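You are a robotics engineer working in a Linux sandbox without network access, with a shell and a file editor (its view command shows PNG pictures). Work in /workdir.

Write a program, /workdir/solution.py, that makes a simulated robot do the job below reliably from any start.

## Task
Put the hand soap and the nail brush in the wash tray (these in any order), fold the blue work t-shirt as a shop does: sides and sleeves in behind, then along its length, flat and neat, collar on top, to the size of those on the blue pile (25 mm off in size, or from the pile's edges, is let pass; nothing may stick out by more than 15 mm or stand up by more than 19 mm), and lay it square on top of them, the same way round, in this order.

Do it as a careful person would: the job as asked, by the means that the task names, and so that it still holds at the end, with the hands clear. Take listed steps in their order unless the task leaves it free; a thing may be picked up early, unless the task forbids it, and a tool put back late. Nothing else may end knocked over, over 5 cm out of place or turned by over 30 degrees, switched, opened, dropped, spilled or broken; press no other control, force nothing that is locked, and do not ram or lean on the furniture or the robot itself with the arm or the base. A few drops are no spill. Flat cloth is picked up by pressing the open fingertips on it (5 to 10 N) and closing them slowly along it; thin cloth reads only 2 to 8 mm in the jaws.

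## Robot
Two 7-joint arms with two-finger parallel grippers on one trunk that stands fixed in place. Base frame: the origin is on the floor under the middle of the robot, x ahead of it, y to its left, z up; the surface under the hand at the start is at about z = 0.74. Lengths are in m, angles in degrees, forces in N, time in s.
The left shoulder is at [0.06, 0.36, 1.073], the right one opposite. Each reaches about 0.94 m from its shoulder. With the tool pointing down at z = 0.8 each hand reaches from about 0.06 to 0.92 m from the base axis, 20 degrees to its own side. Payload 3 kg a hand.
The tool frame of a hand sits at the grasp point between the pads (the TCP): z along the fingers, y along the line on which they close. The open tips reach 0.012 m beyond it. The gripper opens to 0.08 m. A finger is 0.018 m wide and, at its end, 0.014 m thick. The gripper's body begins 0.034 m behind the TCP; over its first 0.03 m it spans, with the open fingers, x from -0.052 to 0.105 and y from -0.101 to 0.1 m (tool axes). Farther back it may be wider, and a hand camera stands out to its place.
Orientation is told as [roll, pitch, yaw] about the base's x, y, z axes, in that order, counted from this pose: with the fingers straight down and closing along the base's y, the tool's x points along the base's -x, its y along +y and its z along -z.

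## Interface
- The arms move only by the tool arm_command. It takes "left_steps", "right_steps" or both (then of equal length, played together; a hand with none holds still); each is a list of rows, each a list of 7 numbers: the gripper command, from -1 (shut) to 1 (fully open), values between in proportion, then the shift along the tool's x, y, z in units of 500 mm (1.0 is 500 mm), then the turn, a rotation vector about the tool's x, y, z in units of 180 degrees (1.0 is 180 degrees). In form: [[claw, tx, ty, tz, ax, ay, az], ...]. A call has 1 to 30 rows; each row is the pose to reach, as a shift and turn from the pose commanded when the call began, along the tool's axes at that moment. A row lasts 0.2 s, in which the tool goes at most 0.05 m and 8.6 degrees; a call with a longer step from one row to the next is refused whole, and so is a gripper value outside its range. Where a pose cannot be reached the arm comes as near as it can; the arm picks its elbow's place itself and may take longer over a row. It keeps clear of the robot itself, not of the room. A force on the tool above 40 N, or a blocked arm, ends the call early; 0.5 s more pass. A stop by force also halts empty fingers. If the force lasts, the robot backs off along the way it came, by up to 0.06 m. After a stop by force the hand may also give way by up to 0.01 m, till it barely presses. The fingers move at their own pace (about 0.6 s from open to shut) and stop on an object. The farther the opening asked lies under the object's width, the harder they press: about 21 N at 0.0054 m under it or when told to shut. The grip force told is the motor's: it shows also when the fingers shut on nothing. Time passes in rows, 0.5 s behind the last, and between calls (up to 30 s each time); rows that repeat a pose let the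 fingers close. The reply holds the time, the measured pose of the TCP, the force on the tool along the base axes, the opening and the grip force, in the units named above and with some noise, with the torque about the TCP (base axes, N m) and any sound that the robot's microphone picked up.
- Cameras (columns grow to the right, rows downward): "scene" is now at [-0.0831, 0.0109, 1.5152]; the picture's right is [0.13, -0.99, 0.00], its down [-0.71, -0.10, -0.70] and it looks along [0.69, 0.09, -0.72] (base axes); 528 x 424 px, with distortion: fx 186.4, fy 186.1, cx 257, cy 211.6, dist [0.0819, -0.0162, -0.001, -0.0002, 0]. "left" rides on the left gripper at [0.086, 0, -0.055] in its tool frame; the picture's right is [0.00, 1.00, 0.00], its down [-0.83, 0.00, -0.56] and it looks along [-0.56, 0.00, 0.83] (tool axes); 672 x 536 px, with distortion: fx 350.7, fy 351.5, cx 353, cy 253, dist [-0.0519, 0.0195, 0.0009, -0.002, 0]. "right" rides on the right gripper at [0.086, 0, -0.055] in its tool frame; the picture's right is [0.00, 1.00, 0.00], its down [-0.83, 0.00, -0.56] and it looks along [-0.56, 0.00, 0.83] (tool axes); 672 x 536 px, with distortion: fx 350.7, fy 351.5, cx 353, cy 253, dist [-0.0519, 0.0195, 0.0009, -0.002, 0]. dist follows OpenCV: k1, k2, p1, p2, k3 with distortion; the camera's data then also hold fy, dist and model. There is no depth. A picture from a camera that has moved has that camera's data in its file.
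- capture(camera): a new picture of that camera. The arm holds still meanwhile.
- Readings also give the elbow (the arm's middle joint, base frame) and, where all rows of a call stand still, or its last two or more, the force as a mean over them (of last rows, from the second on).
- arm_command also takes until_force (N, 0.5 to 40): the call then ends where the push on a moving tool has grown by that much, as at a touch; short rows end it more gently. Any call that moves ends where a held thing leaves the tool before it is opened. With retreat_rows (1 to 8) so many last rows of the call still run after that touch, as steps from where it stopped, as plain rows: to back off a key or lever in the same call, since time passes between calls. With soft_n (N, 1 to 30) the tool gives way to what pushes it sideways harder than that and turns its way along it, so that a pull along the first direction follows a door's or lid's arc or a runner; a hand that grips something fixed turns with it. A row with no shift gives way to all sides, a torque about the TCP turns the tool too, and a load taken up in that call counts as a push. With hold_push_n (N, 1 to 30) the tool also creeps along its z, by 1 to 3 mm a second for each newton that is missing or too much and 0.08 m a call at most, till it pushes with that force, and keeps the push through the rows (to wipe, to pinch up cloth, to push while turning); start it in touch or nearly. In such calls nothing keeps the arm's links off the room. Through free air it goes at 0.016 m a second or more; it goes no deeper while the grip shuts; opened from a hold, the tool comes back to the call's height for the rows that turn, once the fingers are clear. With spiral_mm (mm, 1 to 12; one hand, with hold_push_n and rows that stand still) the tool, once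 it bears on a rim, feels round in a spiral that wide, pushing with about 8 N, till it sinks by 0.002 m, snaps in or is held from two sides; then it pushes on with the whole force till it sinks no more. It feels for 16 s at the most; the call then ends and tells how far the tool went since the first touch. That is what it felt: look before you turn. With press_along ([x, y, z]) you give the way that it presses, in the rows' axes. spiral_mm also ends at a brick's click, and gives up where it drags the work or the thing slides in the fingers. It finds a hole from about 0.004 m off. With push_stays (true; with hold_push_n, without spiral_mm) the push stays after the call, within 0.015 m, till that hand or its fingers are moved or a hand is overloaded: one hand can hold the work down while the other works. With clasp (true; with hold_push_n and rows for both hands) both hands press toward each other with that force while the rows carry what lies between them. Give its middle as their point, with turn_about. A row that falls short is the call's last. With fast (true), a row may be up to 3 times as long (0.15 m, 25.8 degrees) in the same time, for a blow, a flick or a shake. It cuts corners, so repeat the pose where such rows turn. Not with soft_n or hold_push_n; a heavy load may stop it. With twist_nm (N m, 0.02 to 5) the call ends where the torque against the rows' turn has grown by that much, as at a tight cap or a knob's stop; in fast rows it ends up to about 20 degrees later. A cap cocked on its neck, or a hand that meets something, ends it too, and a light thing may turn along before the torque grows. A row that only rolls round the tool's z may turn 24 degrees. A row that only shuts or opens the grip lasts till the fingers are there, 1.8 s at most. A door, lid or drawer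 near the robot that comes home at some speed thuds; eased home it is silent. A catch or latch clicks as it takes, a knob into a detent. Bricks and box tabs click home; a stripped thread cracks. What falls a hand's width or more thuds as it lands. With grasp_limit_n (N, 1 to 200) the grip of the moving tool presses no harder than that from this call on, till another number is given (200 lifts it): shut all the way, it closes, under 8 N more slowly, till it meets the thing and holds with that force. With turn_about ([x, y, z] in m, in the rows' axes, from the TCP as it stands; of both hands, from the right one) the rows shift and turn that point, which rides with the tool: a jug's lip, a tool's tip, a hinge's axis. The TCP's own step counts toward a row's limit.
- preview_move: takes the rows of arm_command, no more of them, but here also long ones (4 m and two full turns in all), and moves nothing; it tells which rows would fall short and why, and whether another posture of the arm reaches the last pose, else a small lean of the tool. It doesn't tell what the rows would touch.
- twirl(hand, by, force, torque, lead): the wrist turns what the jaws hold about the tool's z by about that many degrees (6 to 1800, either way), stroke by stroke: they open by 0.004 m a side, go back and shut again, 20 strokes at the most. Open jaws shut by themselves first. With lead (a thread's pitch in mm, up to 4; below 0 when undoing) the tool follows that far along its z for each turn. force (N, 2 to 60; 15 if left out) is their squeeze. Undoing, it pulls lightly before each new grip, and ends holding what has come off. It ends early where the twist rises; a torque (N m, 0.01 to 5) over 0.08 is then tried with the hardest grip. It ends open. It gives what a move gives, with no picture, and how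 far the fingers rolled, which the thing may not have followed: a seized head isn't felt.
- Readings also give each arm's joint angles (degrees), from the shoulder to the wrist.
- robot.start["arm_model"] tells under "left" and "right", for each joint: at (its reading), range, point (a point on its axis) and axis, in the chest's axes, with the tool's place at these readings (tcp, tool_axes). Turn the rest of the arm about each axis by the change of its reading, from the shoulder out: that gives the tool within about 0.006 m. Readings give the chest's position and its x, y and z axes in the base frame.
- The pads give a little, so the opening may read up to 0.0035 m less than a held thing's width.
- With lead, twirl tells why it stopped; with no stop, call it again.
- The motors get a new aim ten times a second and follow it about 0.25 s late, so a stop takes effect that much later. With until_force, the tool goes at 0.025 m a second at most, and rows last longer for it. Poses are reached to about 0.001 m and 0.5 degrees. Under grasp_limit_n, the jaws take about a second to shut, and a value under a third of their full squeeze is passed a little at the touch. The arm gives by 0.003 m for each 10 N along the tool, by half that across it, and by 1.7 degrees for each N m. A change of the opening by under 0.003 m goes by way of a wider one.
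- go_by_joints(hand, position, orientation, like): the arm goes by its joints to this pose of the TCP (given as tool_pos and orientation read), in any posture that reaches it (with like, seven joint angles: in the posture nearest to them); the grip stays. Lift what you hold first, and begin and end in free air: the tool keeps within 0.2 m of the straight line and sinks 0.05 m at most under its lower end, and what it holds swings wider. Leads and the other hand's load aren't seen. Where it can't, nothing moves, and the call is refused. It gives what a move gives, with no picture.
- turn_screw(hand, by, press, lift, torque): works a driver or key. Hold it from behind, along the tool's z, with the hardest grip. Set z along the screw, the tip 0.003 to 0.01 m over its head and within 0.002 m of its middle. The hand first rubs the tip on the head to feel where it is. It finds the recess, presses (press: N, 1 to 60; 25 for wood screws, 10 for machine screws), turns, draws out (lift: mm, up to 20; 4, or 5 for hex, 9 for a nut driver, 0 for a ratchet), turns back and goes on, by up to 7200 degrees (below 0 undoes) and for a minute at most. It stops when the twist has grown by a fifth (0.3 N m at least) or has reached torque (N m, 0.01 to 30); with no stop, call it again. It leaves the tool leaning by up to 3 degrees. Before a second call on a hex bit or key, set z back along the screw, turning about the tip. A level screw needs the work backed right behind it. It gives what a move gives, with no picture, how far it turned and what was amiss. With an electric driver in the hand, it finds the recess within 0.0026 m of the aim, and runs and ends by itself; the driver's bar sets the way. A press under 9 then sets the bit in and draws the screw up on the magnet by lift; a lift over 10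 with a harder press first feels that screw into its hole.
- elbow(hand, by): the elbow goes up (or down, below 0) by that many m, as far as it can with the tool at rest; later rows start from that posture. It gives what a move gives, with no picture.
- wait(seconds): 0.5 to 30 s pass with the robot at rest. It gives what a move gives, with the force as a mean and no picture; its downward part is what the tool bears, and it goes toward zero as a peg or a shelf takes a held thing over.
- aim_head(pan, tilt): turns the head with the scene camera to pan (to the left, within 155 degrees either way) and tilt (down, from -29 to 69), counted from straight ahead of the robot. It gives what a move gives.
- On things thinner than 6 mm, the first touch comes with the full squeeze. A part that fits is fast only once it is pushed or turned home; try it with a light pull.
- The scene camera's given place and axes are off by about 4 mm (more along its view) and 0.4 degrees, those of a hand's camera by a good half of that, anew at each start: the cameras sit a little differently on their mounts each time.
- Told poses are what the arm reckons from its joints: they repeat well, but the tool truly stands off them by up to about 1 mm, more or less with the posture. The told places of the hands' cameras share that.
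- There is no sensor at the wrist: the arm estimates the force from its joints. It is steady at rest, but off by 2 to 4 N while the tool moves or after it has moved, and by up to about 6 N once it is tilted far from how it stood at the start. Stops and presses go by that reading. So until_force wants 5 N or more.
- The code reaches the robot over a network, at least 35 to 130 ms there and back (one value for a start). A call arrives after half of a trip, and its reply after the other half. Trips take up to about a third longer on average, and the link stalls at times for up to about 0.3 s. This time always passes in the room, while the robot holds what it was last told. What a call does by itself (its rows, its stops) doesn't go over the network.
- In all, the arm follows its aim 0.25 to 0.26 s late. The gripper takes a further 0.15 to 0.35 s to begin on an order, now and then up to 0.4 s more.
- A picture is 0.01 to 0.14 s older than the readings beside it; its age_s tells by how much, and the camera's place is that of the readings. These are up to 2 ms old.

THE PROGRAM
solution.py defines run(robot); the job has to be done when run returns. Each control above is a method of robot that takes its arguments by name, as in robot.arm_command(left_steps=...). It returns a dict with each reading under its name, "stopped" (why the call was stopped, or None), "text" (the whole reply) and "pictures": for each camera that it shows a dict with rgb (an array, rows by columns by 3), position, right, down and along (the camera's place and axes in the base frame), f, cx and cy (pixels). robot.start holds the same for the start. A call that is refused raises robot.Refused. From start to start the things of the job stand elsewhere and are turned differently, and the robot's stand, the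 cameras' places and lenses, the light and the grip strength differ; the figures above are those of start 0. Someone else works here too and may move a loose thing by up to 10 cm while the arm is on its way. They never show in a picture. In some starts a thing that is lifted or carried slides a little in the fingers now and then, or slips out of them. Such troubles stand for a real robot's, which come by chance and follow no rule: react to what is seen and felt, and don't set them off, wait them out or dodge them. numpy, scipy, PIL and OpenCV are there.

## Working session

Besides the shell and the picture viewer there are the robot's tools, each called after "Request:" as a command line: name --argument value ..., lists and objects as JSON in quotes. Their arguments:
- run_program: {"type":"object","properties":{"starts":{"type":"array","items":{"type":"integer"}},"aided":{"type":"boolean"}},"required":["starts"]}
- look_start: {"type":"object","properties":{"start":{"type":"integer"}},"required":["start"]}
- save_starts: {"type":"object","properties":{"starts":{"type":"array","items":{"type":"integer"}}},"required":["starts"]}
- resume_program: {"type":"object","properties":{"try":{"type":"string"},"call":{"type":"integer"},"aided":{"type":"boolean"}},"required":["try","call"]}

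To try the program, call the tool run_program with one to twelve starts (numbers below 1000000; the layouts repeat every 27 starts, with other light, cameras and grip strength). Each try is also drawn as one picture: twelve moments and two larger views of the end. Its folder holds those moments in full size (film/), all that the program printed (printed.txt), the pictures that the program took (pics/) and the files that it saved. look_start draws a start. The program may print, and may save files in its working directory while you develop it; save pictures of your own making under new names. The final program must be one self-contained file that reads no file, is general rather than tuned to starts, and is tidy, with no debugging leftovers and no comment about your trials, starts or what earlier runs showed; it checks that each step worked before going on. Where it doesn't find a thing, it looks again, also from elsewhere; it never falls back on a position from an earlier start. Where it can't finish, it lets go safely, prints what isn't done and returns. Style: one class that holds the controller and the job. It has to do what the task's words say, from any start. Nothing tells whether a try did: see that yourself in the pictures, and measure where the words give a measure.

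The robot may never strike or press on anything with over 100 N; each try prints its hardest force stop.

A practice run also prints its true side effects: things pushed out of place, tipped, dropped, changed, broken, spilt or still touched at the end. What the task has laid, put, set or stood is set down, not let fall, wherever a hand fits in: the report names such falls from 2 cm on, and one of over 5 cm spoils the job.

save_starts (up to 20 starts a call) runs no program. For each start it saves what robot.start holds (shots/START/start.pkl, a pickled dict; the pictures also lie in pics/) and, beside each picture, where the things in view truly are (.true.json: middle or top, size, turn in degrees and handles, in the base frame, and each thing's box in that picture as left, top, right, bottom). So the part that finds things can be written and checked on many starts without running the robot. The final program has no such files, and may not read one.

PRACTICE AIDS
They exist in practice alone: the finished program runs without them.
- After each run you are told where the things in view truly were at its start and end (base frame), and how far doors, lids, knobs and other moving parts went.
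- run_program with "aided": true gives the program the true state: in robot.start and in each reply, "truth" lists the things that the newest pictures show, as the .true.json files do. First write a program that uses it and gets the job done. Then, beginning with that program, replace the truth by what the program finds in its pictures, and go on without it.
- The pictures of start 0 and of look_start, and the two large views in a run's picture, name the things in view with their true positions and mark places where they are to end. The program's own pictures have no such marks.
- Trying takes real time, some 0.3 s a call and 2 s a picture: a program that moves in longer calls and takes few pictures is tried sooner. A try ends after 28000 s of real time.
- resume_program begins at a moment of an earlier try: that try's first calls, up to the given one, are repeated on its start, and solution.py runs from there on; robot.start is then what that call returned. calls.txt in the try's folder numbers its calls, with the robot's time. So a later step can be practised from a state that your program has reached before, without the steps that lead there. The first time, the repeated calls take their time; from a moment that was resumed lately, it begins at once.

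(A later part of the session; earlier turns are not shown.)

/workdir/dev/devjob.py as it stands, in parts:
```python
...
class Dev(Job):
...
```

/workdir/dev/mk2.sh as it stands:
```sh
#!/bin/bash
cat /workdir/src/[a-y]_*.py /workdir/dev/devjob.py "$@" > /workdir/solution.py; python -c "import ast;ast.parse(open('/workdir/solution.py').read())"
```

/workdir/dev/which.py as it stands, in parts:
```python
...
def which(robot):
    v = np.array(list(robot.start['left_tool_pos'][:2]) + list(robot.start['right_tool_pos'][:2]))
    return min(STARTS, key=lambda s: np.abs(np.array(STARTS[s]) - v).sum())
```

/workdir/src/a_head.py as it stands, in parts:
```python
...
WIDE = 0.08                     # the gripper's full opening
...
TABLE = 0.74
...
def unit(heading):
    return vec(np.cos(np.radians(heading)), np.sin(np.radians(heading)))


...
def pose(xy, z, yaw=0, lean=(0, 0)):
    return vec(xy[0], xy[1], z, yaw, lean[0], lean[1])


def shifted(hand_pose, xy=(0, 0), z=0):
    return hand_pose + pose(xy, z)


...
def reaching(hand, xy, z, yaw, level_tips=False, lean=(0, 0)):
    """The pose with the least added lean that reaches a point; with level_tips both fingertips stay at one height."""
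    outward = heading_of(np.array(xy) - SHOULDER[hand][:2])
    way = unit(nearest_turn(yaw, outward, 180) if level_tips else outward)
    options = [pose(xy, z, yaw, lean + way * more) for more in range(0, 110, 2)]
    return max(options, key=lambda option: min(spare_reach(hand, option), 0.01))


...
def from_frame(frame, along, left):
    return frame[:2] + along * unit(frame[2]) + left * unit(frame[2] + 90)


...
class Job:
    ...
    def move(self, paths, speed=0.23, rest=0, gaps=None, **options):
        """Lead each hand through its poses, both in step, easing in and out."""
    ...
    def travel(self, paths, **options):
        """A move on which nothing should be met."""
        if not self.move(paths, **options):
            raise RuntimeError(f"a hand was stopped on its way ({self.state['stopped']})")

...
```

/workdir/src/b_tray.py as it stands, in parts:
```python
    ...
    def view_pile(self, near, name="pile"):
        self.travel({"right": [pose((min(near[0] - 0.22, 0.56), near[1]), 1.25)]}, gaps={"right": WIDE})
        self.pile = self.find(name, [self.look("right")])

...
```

View /workdir/tmp/s17.png

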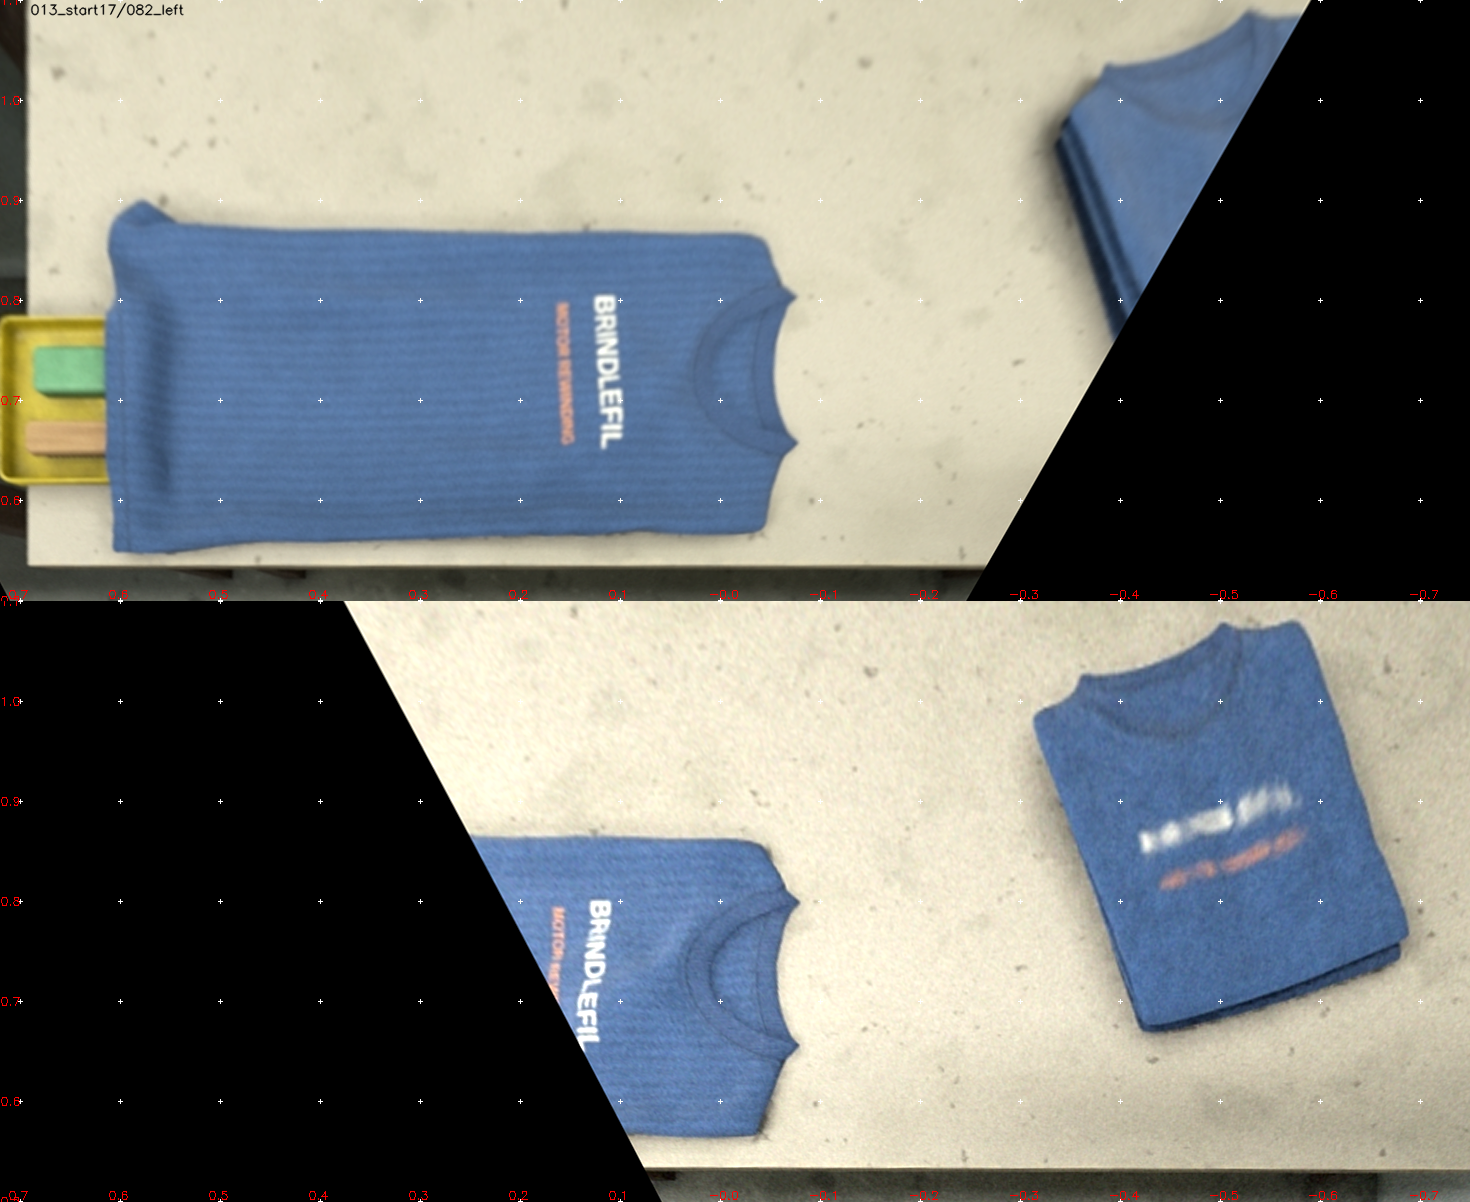

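```bash
cd /workdir; for r in 021_start0 021_start8; do echo == $r; grep -A3 "return_pile>shove" runs/$r/log.txt | grep -v "^--" | cut -c1-210 | head -44; done
```

```text
== 021_start0
#51 t=103.1 r=204 return_pile>shove  
      r [ 0.678 -0.241  0.787] [111.   7. -19.] op 0.0796 F [0.0, 0.3, 0.6] 
      l [0.499 0.523 1.079] [-90.   0.  -0.] op 0.0456 F [0.6, -0.9, -1.2] 
#52 t=104.9 r=222 return_pile>shove {'until_force': 8} 
      r [ 0.678 -0.241  0.757] [111.   7. -19.] op 0.0796 F [-0.8, 1.0, 0.5] 
#53 t=107.7 r=243 return_pile>shove  
      r [ 0.755 -0.368  0.758] [ 92.   1. -20.] op 0.0796 F [0.1, 1.3, 0.2] 
#54 t=109.3 r=245 return_pile>shove  
      r [ 0.749 -0.353  0.841] [ 92.   1. -20.] op 0.0796 F [-0.1, 0.2, 0.5] 
#55 t=113.1 r=251 return_pile>view_pile  
      r [ 0.395 -0.519  1.25 ] [ 0.  0. -0.] op 0.0796 F [-0.2, -0.1, 0.9] 
#57 t=117.1 r=258 return_pile>shove  
      r [ 0.429 -0.496  0.787] [ 0. 20. -0.] op 0.0796 F [-0.7, 0.6, 0.6] 
      l [0.499 0.524 1.079] [-90.   0.  -0.] op 0.0456 F [2.5, 0.5, 0.1] 
#58 t=118.9 r=261 return_pile>shove {'until_force': 8} 
      r [ 0.429 -0.496  0.757] [ 0. 20. -0.] op 0.0796 F [-0.3, -0.3, 0.1] 
#59 t=121.0 r=264 return_pile>shove  STOP stopped in row 8 (right hand): the force on the tool passed its limit 
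      r [ 0.518 -0.487  0.759] [-3. 20. -1.] op 0.0796 F [0.1, -0.7, -0.2]  OFF [-0.09  -0.006  0.002  4.295  0.142  1.492]
#60 t=122.7 r=267 return_pile>shove  
      r [ 0.501 -0.487  0.843] [-3. 20. -1.] op 0.0796 F [-0.1, -1.2, 0.4] 
#61 t=126.0 r=271 return_pile>view_pile  
      r [ 0.559 -0.542  1.25 ] [ 0. -0. -0.] op 0.0796 F [-0.9, 0.0, 0.0] 
#63 t=130.3 r=279 return_pile>shove  
      r [ 0.494 -0.48   0.786] [-1. 20. -0.] op 0.0796 F [1.0, 0.3, -1.6] 
      l [0.498 0.524 1.079] [-90.   0.  -0.] op 0.0456 F [0.3, -0.6, 2.0] 
#64 t=132.1 r=281 return_pile>shove {'until_force': 8} 
      r [ 0.493 -0.48   0.757] [-1. 20. -0.] op 0.0796 F [0.9, -0.5, 1.2] 
#65 t=133.9 r=283 return_pile>shove  STOP stopped in row 7 (right hand): the force on the tool passed its limit 
      r [ 0.552 -0.474  0.76 ] [-4. 20. -2.] op 0.0796 F [-0.1, 0.3, -0.2]  OFF [-0.056 -0.008  0.003  3.372 -0.127  0.515]
#66 t=135.5 r=286 return_pile>shove  
      r [ 0.537 -0.473  0.844] [-4. 20. -2.] op 0.0796 F [1.0, -0.6, -0.9] 
#67 t=138.7 r=290 return_pile>view_pile  
      r [ 0.559 -0.542  1.25 ] [-0.  0. -0.] op 0.0796 F [0.9, 0.3, -2.0] 
#69 t=143.7 r=299 return_pile>shove  
      r [ 0.812 -0.352  0.787] [ 87.  -1. -20.] op 0.0796 F [0.6, 0.2, 1.3] 
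      l [0.5   0.522 1.08 ] [-90.   0.   0.] op 0.0456 F [-0.6, 0.9, 1.3] 
#70 t=145.5 r=302 return_pile>shove {'until_force': 8} 
      r [ 0.812 -0.352  0.757] [ 87.  -1. -20.] op 0.0796 F [-0.6, 0.3, 1.1] 
#71 t=147.1 r=304 return_pile>shove  
      r [ 0.815 -0.391  0.757] [ 84.  -2. -20.] op 0.0796 F [-0.6, 2.0, -0.3] 
#72 t=148.7 r=307 return_pile>shove  
      r [ 0.816 -0.376  0.841] [ 84.  -2. -20.] op 0.0796 F [1.3, 1.0, 0.9] 
#73 t=152.5 r=311 return_pile>view_pile  
      r [ 0.51  -0.534  1.25 ] [-0.  0. -0.] op 0.0796 F [-0.1, 1.0, 0.6] 
== 021_start8
#68 t=130.3 r=286 return_pile>shove  
      r [ 0.606 -0.266  0.787] [102.   4. -19.] op 0.0799 F [-1.3, 0.5, -1.2] 
      l [0.5   0.523 1.08 ] [-0.  0. -0.] op 0.0799 F [-1.2, 0.8, 0.4] 
#69 t=132.1 r=288 return_pile>shove {'until_force': 8} 
      r [ 0.606 -0.266  0.757] [102.   4. -19.] op 0.0799 F [-0.7, -0.8, 0.6] 
#70 t=133.8 r=292 return_pile>shove  STOP stopped in row 6 (right hand): the force on the tool passed its limit 
      r [ 0.614 -0.311  0.757] [102.   4. -19.] op 0.0799 F [-2.3, -0.2, -1.9]  OFF [-0.019  0.092  0.    -0.495 -0.209  0.16 ]
#71 t=135.4 r=293 return_pile>shove  
      r [ 0.611 -0.296  0.842] [102.   4. -19.] op 0.0799 F [-0.3, 0.1, -1.2] 
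#72 t=139.3 r=299 return_pile>view_pile  
      r [ 0.447 -0.553  1.25 ] [-0.  0. -0.] op 0.0799 F [-3.0, 1.7, -1.4] 
#74 t=144.8 r=306 return_pile>shove  
      r [ 0.613 -0.29   0.788] [103.   5. -20.] op 0.0799 F [-1.7, 0.3, -1.5] 
      l [0.5   0.523 1.08 ] [-0.  0. -0.] op 0.0799 F [1.5, 1.7, 0.3] 
#75 t=146.6 r=308 return_pile>shove {'until_force': 8} 
      r [ 0.613 -0.29   0.757] [103.   5. -20.] op 0.0799 F [-1.2, 1.2, 0.9] 
#76 t=148.9 r=311 return_pile>shove  
      r [ 0.64  -0.401  0.757] [102.   4. -20.] op 0.0799 F [-2.6, 2.2, 0.1] 
#77 t=150.5 r=314 return_pile>shove  
      r [ 0.636 -0.387  0.842] [102.   4. -20.] op 0.0799 F [-2.4, 1.0, -2.1] 
#78 t=154.5 r=318 return_pile>view_pile  
      r [ 0.447 -0.553  1.25 ] [ 0.  0. -0.] op 0.0799 F [0.4, 0.1, -0.4] 
#80 t=158.1 r=323 return_pile>shove  
      r [ 0.465 -0.594  0.787] [13. 20.  4.] op 0.0799 F [-2.1, 1.9, 0.7] 
      l [0.5   0.523 1.08 ] [-0.  0. -0.] op 0.0799 F [-0.3, 1.7, 2.2] 
#81 t=159.9 r=326 return_pile>shove {'until_force': 8} 
      r [ 0.465 -0.594  0.757] [13. 20.  4.] op 0.0799 F [-1.6, 2.0, 0.5] 
#82 t=161.5 r=329 return_pile>shove  STOP stopped in row 6 (right hand): the force on the tool passed its limit 
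      r [ 0.507 -0.584  0.759] [13. 19.  4.] op 0.0799 F [-1.4, 1.4, -1.3]  OFF [-0.067 -0.016  0.002  0.435 -0.144 -0.27 ]
#83 t=163.1 r=331 return_pile>shove  
      r [ 0.492 -0.587  0.843] [13. 19.  4.] op 0.0799 F [-2.3, 2.1, -0.9] 
#84 t=166.1 r=333 return_pile>view_pile  
      r [ 0.54  -0.535  1.25 ] [-0.  0.  0.] op 0.0799 F [-1.9, 0.4, -2.8] 
#86 t=169.7 r=338 return_pile>shove  
      r [ 0.483 -0.586  0.787] [14. 20.  5.] op 0.0799 F [-1.5, 1.9, 0.8] 
      l [0.5   0.523 1.08 ] [-0.  0. -0.] op 0.0799 F [1.1, 0.4, 0.1] 
#87 t=171.5 r=341 return_pile>shove {'until_force': 8} 
      r [ 0.483 -0.586  0.757] [14. 20.  5.] op 0.0799 F [-1.5, 2.7, -0.3] 
#88 t=173.1 r=343 return_pile>shove  STOP stopped in row 6 (right hand): the force on the tool passed its limit 
      r [ 0.523 -0.576  0.759] [13. 20.  5.] op 0.0799 F [-0.9, 1.0, 0.8]  OFF [-0.05  -0.018  0.002  0.923  0.103  0.453]
#89 t=174.7 r=345 return_pile>shove  
      r [ 0.507 -0.579  0.843] [13. 20.  5.] op 0.0799 F [-0.6, 0.5, -0.8] 
#90 t=177.7 r=348 return_pile>view_pile  
      r [ 0.539 -0.533  1.25 ] [ 0.  0. -0.] op 0.0799 F [-1.4, 0.2, -0.7] 
```

```bash
cd /workdir; cat > dev/r8.py <<'EOF'

def run(robot):
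    n = which(robot)
    j = Dev(robot)
    j.travel({"left": [pose((0.5, 0.5), 1.08)]})
    j.view_pile((0.8, -0.5))
    V = [(8, 0.1, WIDE), (14, 0.1, WIDE), (20, 0.1, WIDE), (0, 0.1, WIDE), (14, 0.04, WIDE), (14, 0.1, 0.0)]
    for k in range(3):
        p0 = j.pile.copy(); yaw = p0[2] + 20 * (n % 2)
        lean = 12 * (n % 3 > 0)
        press = reaching("right", from_frame(p0, -0.03, 0), 0.779 + lean * 0.00017, yaw, level_tips=True, lean=lean * unit(yaw))
        j.travel({"right": [shifted(press, z=0.09), shifted(press, z=0.02)]}, gaps={"right": WIDE})
        ok = j.move({"right": [press]}, speed=0.02); F = j.state["right_force"]
        if ok:
            j.aim["right"] = press
            ok = j.move({"right": [shifted(press, -0.11 * unit(p0[2]))]}, speed=0.05)
        way = j.aim["right"][:2] - press[:2]
        j.travel({"right": [shifted(j.aim["right"], z=0.07)]})
        j.view_pile(p0[:2] + way)
        print("drag", press[3:].round(), F[2], ok, way, j.pile[:3] - p0[:3])
        p0 = j.pile.copy()
        lean, speed, gap = V[(n + 2 * k) % 6]
        a = np.radians(lean)
        z = TABLE + 0.001 + 0.012 * np.cos(a) + 0.009 * np.sin(a)
        start = pose(from_frame(p0, -0.167 - 0.012 - 0.02, 0), z, p0[2], lean * unit(p0[2]))
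        j.travel({"right": [shifted(start, z=0.12), shifted(start, z=0.03)]}, gaps={"right": gap})
        j.move({"right": [start]}, speed=0.05); j.aim["right"] = start
        ok = j.move({"right": [shifted(start, 0.12 * unit(p0[2]))]}, speed=speed)
        way = j.aim["right"][:2] - start[:2]
        clear = shifted(j.aim["right"], -0.015 * unit(p0[2]), 0.004)
        j.travel({"right": [clear, shifted(clear, z=0.08)]})
        j.view_pile(p0[:2] + way)
        print("push", lean, speed, gap, ok, start[:2], way, j.pile[:3] - p0[:3])
EOF
dev/mk2.sh dev/which.py dev/r8.py
```

```text
(no output)
```

Request:
run_program --starts '[0,1,2,3,4,5]' --aided true

```text
start 0: the program crashed; ended at 90 s after 48 calls; force stops 2, the hardest at 40 N; side effects: shop pile was pushed out of place; picture: runs/023_start0/film.png
truly, at the start (base frame, m): hand soap middle [0.604, -0.107, 0.752], turned -89.0 degrees; wash tray top [0.695, 0.33, 0.744], turned -90.0 degrees; nail brush middle [0.621, -0.206, 0.753], turned -115.0 degrees; blue work t-shirt middle [0.768, -0.025, 0.764], its own corners (two of the hem, then the upper outer ends) [[0.737, 0.151, 0.75], [0.764, 0.064, 0.741], [0.823, 0.102, 0.741], [0.798, 0.022, 0.784]], the middle of its top edge [0.762, 0.011, 0.776], 22% lying open; wash tray middle [0.695, 0.33, 0.751], turned -90.0 degrees; folded blue t-shirt middle [0.803, -0.542, 0.769], turned -97.0 degrees; folded blue t-shirt middle [0.807, -0.555, 0.749], turned -99.0 degrees
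truly, at the end (base frame, m): hand soap middle [0.604, -0.107, 0.752], turned -89.0 degrees; wash tray top [0.695, 0.33, 0.744], turned -90.0 degrees; nail brush middle [0.621, -0.206, 0.753], turned -115.0 degrees; blue work t-shirt middle [0.768, -0.025, 0.764], its own corners (two of the hem, then the upper outer ends) [[0.737, 0.151, 0.75], [0.764, 0.064, 0.741], [0.823, 0.102, 0.741], [0.798, 0.022, 0.784]], the middle of its top edge [0.762, 0.011, 0.776], 22% lying open; folded blue t-shirt middle [0.72, -0.522, 0.769], turned -87.0 degrees; folded blue t-shirt middle [0.726, -0.527, 0.749], turned -90.0 degrees; wash tray middle [0.695, 0.33, 0.751], turned -90.0 degrees
drag [-6.  0. -0.] 15.5 True [-0.104  0.011] [-0.072  0.006 -0.098]
push 8 0.1 0.08 False [ 0.515 -0.517] [ 0.05  -0.006] [0.039 0.004 0.63 ]
drag [-6.  0. -0.] 18.8 True [-0.104  0.01 ] [-0.111  0.008  1.86 ]
push 20 0.1 0.08 False [ 0.442 -0.514] [ 0.08  -0.006] [ 0.065 -0.002  3.851]
drag [0. 0. 0.] 17.5 True [-0.106 -0.   ] [-0.106  0.001 -1.005]
Traceback (most recent call last):
  File "solution.py", line 743, in run
    j.view_pile(p0[:2] + way)
    ~~~~~~~~~~~^^^^^^^^^^^^^^
  File "solution.py", line 457, in view_pile
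    self.pile = self.find(name, [self.look("right")])
                ~~~~~~~~~^^^^^^^^^^^^^^^^^^^^^^^^^^^^
  File "solution.py", line 302, in find
    raise RuntimeError(f"the {name} is not to be seen")
RuntimeError: the pile is not to be seen

start 1: the program ran to its end; ended at 84 s after 39 calls; force stops 1, the hardest at 40 N; side effects: wash brush on the floor; shop pile was pushed out of place; picture: runs/023_start1/film.png
truly, at the start (base frame, m): hand soap middle [0.606, -0.103, 0.752], turned -61.0 degrees; wash tray top [0.695, 0.33, 0.744], turned -90.0 degrees; nail brush middle [0.589, -0.272, 0.753], turned -77.0 degrees; blue work t-shirt middle [0.768, -0.025, 0.764], its own corners (two of the hem, then the upper outer ends) [[0.737, 0.151, 0.75], [0.764, 0.064, 0.741], [0.823, 0.102, 0.741], [0.798, 0.022, 0.784]], the middle of its top edge [0.762, 0.011, 0.776], 22% lying open; wash tray middle [0.695, 0.33, 0.751], turned -90.0 degrees; folded blue t-shirt middle [0.821, -0.409, 0.769], turned -90.0 degrees; folded blue t-shirt middle [0.827, -0.418, 0.749], turned -93.0 degrees
truly, at the end (base frame, m): hand soap middle [0.606, -0.103, 0.752], turned -61.0 degrees; wash tray top [0.695, 0.33, 0.744], turned -90.0 degrees; nail brush middle [0.368, -0.248, 0.013], turned -170.0 degrees; blue work t-shirt middle [0.768, -0.025, 0.764], its own corners (two of the hem, then the upper outer ends) [[0.737, 0.151, 0.75], [0.764, 0.064, 0.741], [0.823, 0.102, 0.741], [0.798, 0.022, 0.784]], the middle of its top edge [0.762, 0.011, 0.776], 22% lying open; wash tray middle [0.695, 0.33, 0.751], turned -90.0 degrees
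drag [20. 11.  4.] 14.3 True [-0.106  0.   ] [-0.109  0.001  0.   ]
push 14 0.1 0.08 True [ 0.496 -0.416] [0.12 0.  ] [0.107 0.013 1.469]
drag [21. 11.  4.] 15.9 True [-0.105 -0.004] [-0.109 -0.003 -0.037]
push 0 0.1 0.08 False [ 0.494 -0.411] [0.049 0.001] [0.032 0.    3.142]
drag [25. 11.  5.] 18.6 True [-0.105 -0.009] [-0.108 -0.007 -0.488]
push 14 0.1 0.0 True [ 0.418 -0.427] [0.12  0.009] [0.106 0.014 1.821]

start 2: the program ran to its end; ended at 87 s after 39 calls; force stops 1, the hardest at 40 N; side effects: shop pile was pushed out of place; picture: runs/023_start2/film.png
truly, at the start (base frame, m): hand soap middle [0.591, -0.099, 0.752], turned -73.0 degrees; wash tray top [0.695, 0.33, 0.744], turned -90.0 degrees; nail brush middle [0.585, -0.294, 0.753], turned -99.0 degrees; blue work t-shirt middle [0.768, -0.025, 0.764], its own corners (two of the hem, then the upper outer ends) [[0.737, 0.15, 0.75], [0.764, 0.064, 0.741], [0.823, 0.102, 0.741], [0.798, 0.021, 0.784]], the middle of its top edge [0.762, 0.011, 0.776], 22% lying open; wash tray middle [0.695, 0.33, 0.751], turned -90.0 degrees
truly, at the end (base frame, m): hand soap middle [0.591, -0.099, 0.752], turned -73.0 degrees; wash tray top [0.695, 0.33, 0.744], turned -90.0 degrees; nail brush middle [0.545, -0.276, 0.753], turned -159.0 degrees; blue work t-shirt middle [0.768, -0.025, 0.764], its own corners (two of the hem, then the upper outer ends) [[0.737, 0.15, 0.75], [0.764, 0.064, 0.741], [0.823, 0.102, 0.741], [0.798, 0.021, 0.784]], the middle of its top edge [0.762, 0.011, 0.776], 22% lying open; wash tray middle [0.695, 0.33, 0.751], turned -90.0 degrees
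drag [-7. 12. -1.] 15.1 True [-0.105  0.013] [-0.103  0.013  0.785]
push 20 0.1 0.08 False [ 0.513 -0.43 ] [ 0.064 -0.007] [ 0.049 -0.004  4.462]
drag [-2. 12. -0.] 16.5 True [-0.104  0.003] [-0.108  0.006 -1.058]
push 14 0.04 0.08 True [ 0.452 -0.439] [ 0.12  -0.006] [0.106 0.001 2.936]
drag [ 0. 12.  0.] 19.9 True [-0.106 -0.001] [-0.11 -0.    0.  ]
push 8 0.1 0.08 True [ 0.448 -0.448] [0.12 0.  ] [0.104 0.008 1.958]

start 3: the program ran to its end; ended at 84 s after 39 calls; force stops 3, the hardest at 40 N; side effects: shop pile was pushed out of place; picture: runs/023_start3/film.png
truly, at the start (base frame, m): hand soap middle [0.617, -0.145, 0.752], turned -98.0 degrees; wash tray top [0.695, 0.33, 0.744], turned -90.0 degrees; nail brush middle [0.69, -0.271, 0.753], turned -102.0 degrees; blue work t-shirt middle [0.768, -0.025, 0.764], its own corners (two of the hem, then the upper outer ends) [[0.737, 0.15, 0.75], [0.764, 0.064, 0.741], [0.823, 0.102, 0.741], [0.798, 0.021, 0.784]], the middle of its top edge [0.762, 0.011, 0.776], 22% lying open; wash tray middle [0.695, 0.33, 0.751], turned -90.0 degrees
truly, at the end (base frame, m): hand soap middle [0.617, -0.145, 0.752], turned -98.0 degrees; wash tray top [0.695, 0.33, 0.744], turned -90.0 degrees; nail brush middle [0.69, -0.271, 0.753], turned -102.0 degrees; blue work t-shirt middle [0.768, -0.025, 0.764], its own corners (two of the hem, then the upper outer ends) [[0.737, 0.15, 0.75], [0.764, 0.064, 0.741], [0.823, 0.102, 0.741], [0.798, 0.021, 0.784]], the middle of its top edge [0.762, 0.011, 0.776], 22% lying open; wash tray middle [0.695, 0.33, 0.751], turned -90.0 degrees
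drag [8. 0. 0.] 14.5 False [-0.02   0.005] [-0.006 -0.002  1.644]
push 0 0.1 0.08 False [ 0.604 -0.503] [ 0.002 -0.   ] [ 0.001  0.002 -1.185]
drag [9. 0. 0.] 15.2 True [-0.103  0.021] [-0.105  0.022  0.   ]
push 14 0.1 0.0 True [ 0.5   -0.475] [ 0.118 -0.024] [ 0.108 -0.016  1.848]
drag [11.  0.  0.] 14.3 False [-0.065  0.011] [-0.021  0.003  0.   ]
push 14 0.1 0.08 True [ 0.586 -0.494] [ 0.118 -0.02 ] [ 0.102 -0.011  4.493]

start 4: the program ran to its end; ended at 88 s after 39 calls; force stops 1, the hardest at 40 N; side effects: shop pile was pushed out of place; picture: runs/023_start4/film.png
truly, at the start (base frame, m): hand soap middle [0.667, -0.247, 0.752], turned -103.0 degrees; wash tray top [0.695, 0.33, 0.744], turned -90.0 degrees; nail brush middle [0.585, -0.322, 0.753], turned -85.0 degrees; blue work t-shirt middle [0.768, -0.025, 0.764], its own corners (two of the hem, then the upper outer ends) [[0.737, 0.15, 0.75], [0.764, 0.064, 0.741], [0.823, 0.102, 0.741], [0.798, 0.021, 0.784]], the middle of its top edge [0.762, 0.011, 0.776], 22% lying open; wash tray middle [0.695, 0.33, 0.751], turned -90.0 degrees
truly, at the end (base frame, m): hand soap middle [0.667, -0.247, 0.752], turned -103.0 degrees; wash tray top [0.695, 0.33, 0.744], turned -90.0 degrees; nail brush middle [0.585, -0.322, 0.753], turned -85.0 degrees; blue work t-shirt middle [0.768, -0.025, 0.764], its own corners (two of the hem, then the upper outer ends) [[0.737, 0.15, 0.75], [0.764, 0.064, 0.741], [0.823, 0.102, 0.741], [0.798, 0.021, 0.784]], the middle of its top edge [0.762, 0.011, 0.776], 22% lying open; wash tray middle [0.695, 0.33, 0.751], turned -90.0 degrees
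drag [-4. 12. -1.] 14.8 True [-0.105  0.008] [-0.106  0.008 -0.678]
push 14 0.04 0.08 True [ 0.475 -0.518] [ 0.12 -0.01] [ 0.1   -0.007  4.764]
drag [ 0. 12.  0.] 17.1 True [-0.106  0.001] [-0.107  0.     0.   ]
push 8 0.1 0.08 True [ 0.467 -0.542] [0.12 0.  ] [0.102 0.011 2.793]
drag [ 3. 12.  1.] 15.9 True [-0.105 -0.005] [-0.108 -0.003 -0.783]
push 20 0.1 0.08 False [ 0.461 -0.541] [0.056 0.001] [0.041 0.005 1.357]

start 5: the program ran to its end; ended at 82 s after 38 calls; force stops 3, the hardest at 40 N; side effects: shop pile was pushed out of place; picture: runs/023_start5/film.png
truly, at the start (base frame, m): hand soap middle [0.675, -0.236, 0.752], turned -81.0 degrees; wash tray top [0.695, 0.33, 0.744], turned -90.0 degrees; nail brush middle [0.591, -0.269, 0.753], turned -115.0 degrees; blue work t-shirt middle [0.768, -0.025, 0.764], its own corners (two of the hem, then the upper outer ends) [[0.737, 0.15, 0.75], [0.764, 0.064, 0.741], [0.823, 0.102, 0.741], [0.798, 0.021, 0.784]], the middle of its top edge [0.762, 0.011, 0.776], 22% lying open; wash tray middle [0.695, 0.33, 0.751], turned -90.0 degrees
truly, at the end (base frame, m): hand soap middle [0.675, -0.236, 0.752], turned -81.0 degrees; wash tray top [0.695, 0.33, 0.744], turned -90.0 degrees; nail brush middle [0.591, -0.269, 0.753], turned -115.0 degrees; blue work t-shirt middle [0.768, -0.025, 0.764], its own corners (two of the hem, then the upper outer ends) [[0.737, 0.15, 0.75], [0.764, 0.064, 0.741], [0.823, 0.102, 0.741], [0.798, 0.021, 0.784]], the middle of its top edge [0.762, 0.011, 0.776], 22% lying open; wash tray middle [0.695, 0.33, 0.751], turned -90.0 degrees
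drag [10. 12.  2.] 15.3 True [-0.104  0.018] [-0.107  0.017  0.113]
push 14 0.1 0.0 False [ 0.49  -0.469] [ 0.048 -0.008] [ 0.037 -0.004  0.29 ]
drag [11. 12.  2.] 3.4 False [-0.001 -0.001] [-0.    -0.001  0.3  ]
push 14 0.1 0.08 False [ 0.527 -0.476] [ 0.011 -0.003] [ 0.002  0.    -0.3  ]
drag [11. 12.  2.] 15.5 True [-0.104  0.018] [-0.107  0.019 -0.403]
push 0 0.1 0.08 True [ 0.423 -0.454] [ 0.118 -0.021] [ 0.104 -0.009  3.156]
```

```bash
cd /workdir; tail -42 runs/023_start0/log.txt | cut -c1-200 | head -30; ls runs/023_start0/pics | tail -16 | tr '\n' ' '; grep -B2 -A4 "STOP" runs/023_start5/log.txt | cut -c1-330
```

```text
      r [ 0.503 -0.527  0.896] [-1. 12. -0.] op 0.0799 F [-1.3, -0.6, -0.2]  OFF [ 0.004  0.004 -0.354 -0.689 12.2   -0.048]
        q [130.8, -24.6, -147.4, 115.1, 163.8, -33.1, -186.8]
        TEXT right hand out of reach, approached as far as the arm can: row 3 (row 3: joint 5, 6 at its end (1 is at the shoulder); short by 0.011 m and 1.0 degrees) | right joints allow a turn about 
#39 pic right {'own_corners': [[0.737, 0.151, 0.75], [0.764, 0.064, 0.741], [0.823, 0.102, 0.741], [0.798, 0.022, 0.784]], 'neck': [0.762, 0.011, 0.776], 'top_z': 0.812}
      true pile [0.72, -0.522, 0.769] 3.0
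   spot pile None
#40 t=87.3 r=131 find>survey  
      l [0.504 0.481 1.093] [0. 0. 0.] op 0.0799 F [0.2, 0.2, 0.4]  OFF [-0.046  0.231 -0.157  0.     0.1    0.1  ]
        q [-4.5, -16.4, -10.0, 132.9, -3.2, 63.1, -12.7]
      r [ 0.503 -0.524  0.901] [-1. 13. -0.] op 0.0799 F [0.1, -0.2, 0.1]  OFF [-0.047 -0.124 -0.349 -0.734 12.795 -0.459]
        q [130.5, -23.5, -146.9, 115.9, 163.8, -32.7, -186.4]
        TEXT right hand out of reach, approached as far as the arm can: row 2 (row 2: joint 5, 6 at its end (1 is at the shoulder); short by 0.022 m and 1.0 degrees) | left joints allow a turn about t
#41 pic left {'own_corners': [[0.737, 0.151, 0.75], [0.764, 0.064, 0.741], [0.823, 0.102, 0.741], [0.798, 0.022, 0.784]], 'neck': [0.762, 0.011, 0.776], 'top_z': 0.812}
      true pile [0.72, -0.522, 0.769] 3.0
#42 pic right {'own_corners': [[0.737, 0.151, 0.75], [0.764, 0.064, 0.741], [0.823, 0.102, 0.741], [0.798, 0.022, 0.784]], 'neck': [0.762, 0.011, 0.776], 'top_z': 0.812}
      true pile [0.72, -0.522, 0.769] 3.0
   spot pile None
   spot pile None
#43 t=88.7 r=136 find>survey  
      l [0.506 0.485 1.102] [0. 0. 0.] op 0.0799 F [-0.4, -1.4, 1.1]  OFF [-0.044 -0.065 -0.148  0.     0.1    0.   ]
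        q [-4.7, -16.2, -10.3, 131.5, -3.2, 64.4, -13.2]
      r [ 0.503 -0.517  0.905] [-1. 13. -0.] op 0.0799 F [-0.5, 1.1, 0.6]  OFF [-0.047 -0.417 -0.345 -0.734 12.795 -0.459]
        q [130.7, -22.7, -146.2, 116.4, 163.9, -33.0, -185.5]
        TEXT right hand out of reach, approached as far as the arm can: row 2 (row 2: joint 5, 6 at its end (1 is at the shoulder); short by 0.022 m and 1.0 degrees) | left joints allow a turn about t
#44 pic left {'own_corners': [[0.737, 0.151, 0.75], [0.764, 0.064, 0.741], [0.823, 0.102, 0.741], [0.798, 0.022, 0.784]], 'neck': [0.762, 0.011, 0.776], 'top_z': 0.812}
      true pile [0.72, -0.522, 0.769] 3.0
#45 pic right {'own_corners': [[0.737, 0.151, 0.75], [0.764, 0.064, 0.741], [0.823, 0.102, 0.741], [0.798, 0.022, 0.784]], 'neck': [0.762, 0.011, 0.776], 'top_z': 0.812}
      true pile [0.72, -0.522, 0.769] 3.0
   spot pile None
   spot pile None
043_right.json 043_right.png 051_right.json 051_right.png 053_left.json 053_left.png 054_right.json 054_right.png 057_left.json 057_left.png 058_right.json 058_right.png 060_left.json 060_left.png 061_right.json 061_right.png #11 t=26.1 r=39   
      r [ 0.49  -0.469  0.754] [-10.  14.  -2.] op 0.0 F [-1.0, 0.1, -1.0] 
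#12 t=27.8 r=41   STOP stopped in row 6 (right hand): the force on the tool passed its limit 
      r [ 0.538 -0.477  0.754] [-10.  14.  -2.] op 0.0 F [-0.7, 0.8, -1.0]  OFF [-0.071  0.012 -0.001  0.065 -0.178  0.146]
        q [-15.6, 30.3, 6.1, 142.0, 24.8, -6.5, -26.0]
        TEXT right joints allow a turn about the tool's z of: [190.0, -270.0] | stops so far: 1, the hardest at 40 N | stopped in row 6 (right hand): the force on the tool passed its limit at 40 N (the readings are from after the stop); the commanded pose is now the measured one
#13 t=29.4 r=43   
--
#16 t=36.1 r=51   
      r [ 0.694 -0.502  0.801] [10. 12.  2.] op 0.0798 F [-0.6, -0.2, -1.5] 
#17 t=38.3 r=54   STOP stopped in row 8 (right hand): the force on the tool passed its limit 
      r [ 0.693 -0.502  0.791] [10. 12.  2.] op 0.0796 F [0.1, 2.2, 3.4]  OFF [-0.001 -0.001  0.01  -0.138  0.104 -0.01 ]
        q [-4.8, 38.9, -7.2, 110.8, 25.1, 20.9, -43.0]
        TEXT right joints allow a turn about the tool's z of: [180.0, -220.0] | stops so far: 2, the hardest at 40 N | stopped in row 8 (right hand): the force on the tool passed its limit at 40 N (the readings are from after the stop); the commanded pose is now the measured one
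#18 t=39.7 r=57   
--
#22 t=48.7 r=67   
      r [ 0.527 -0.476  0.753] [-9. 14. -2.] op 0.0798 F [-1.0, 0.8, -0.2] 
#23 t=50.0 r=69   STOP stopped in row 4 (right hand): the force on the tool passed its limit 
      r [ 0.538 -0.479  0.754] [-9. 13. -2.] op 0.0798 F [-2.8, 1.5, -1.2]  OFF [-0.107  0.016 -0.001  0.21  -0.326  0.501]
        q [-16.3, 30.3, 7.0, 141.5, 27.9, -5.9, -29.8]
        TEXT right joints allow a turn about the tool's z of: [190.0, -260.0] | stops so far: 3, the hardest at 40 N | stopped in row 4 (right hand): the force on the tool passed its limit at 40 N (the readings are from after the stop); the commanded pose is now the measured one
#24 t=51.6 r=71   
```

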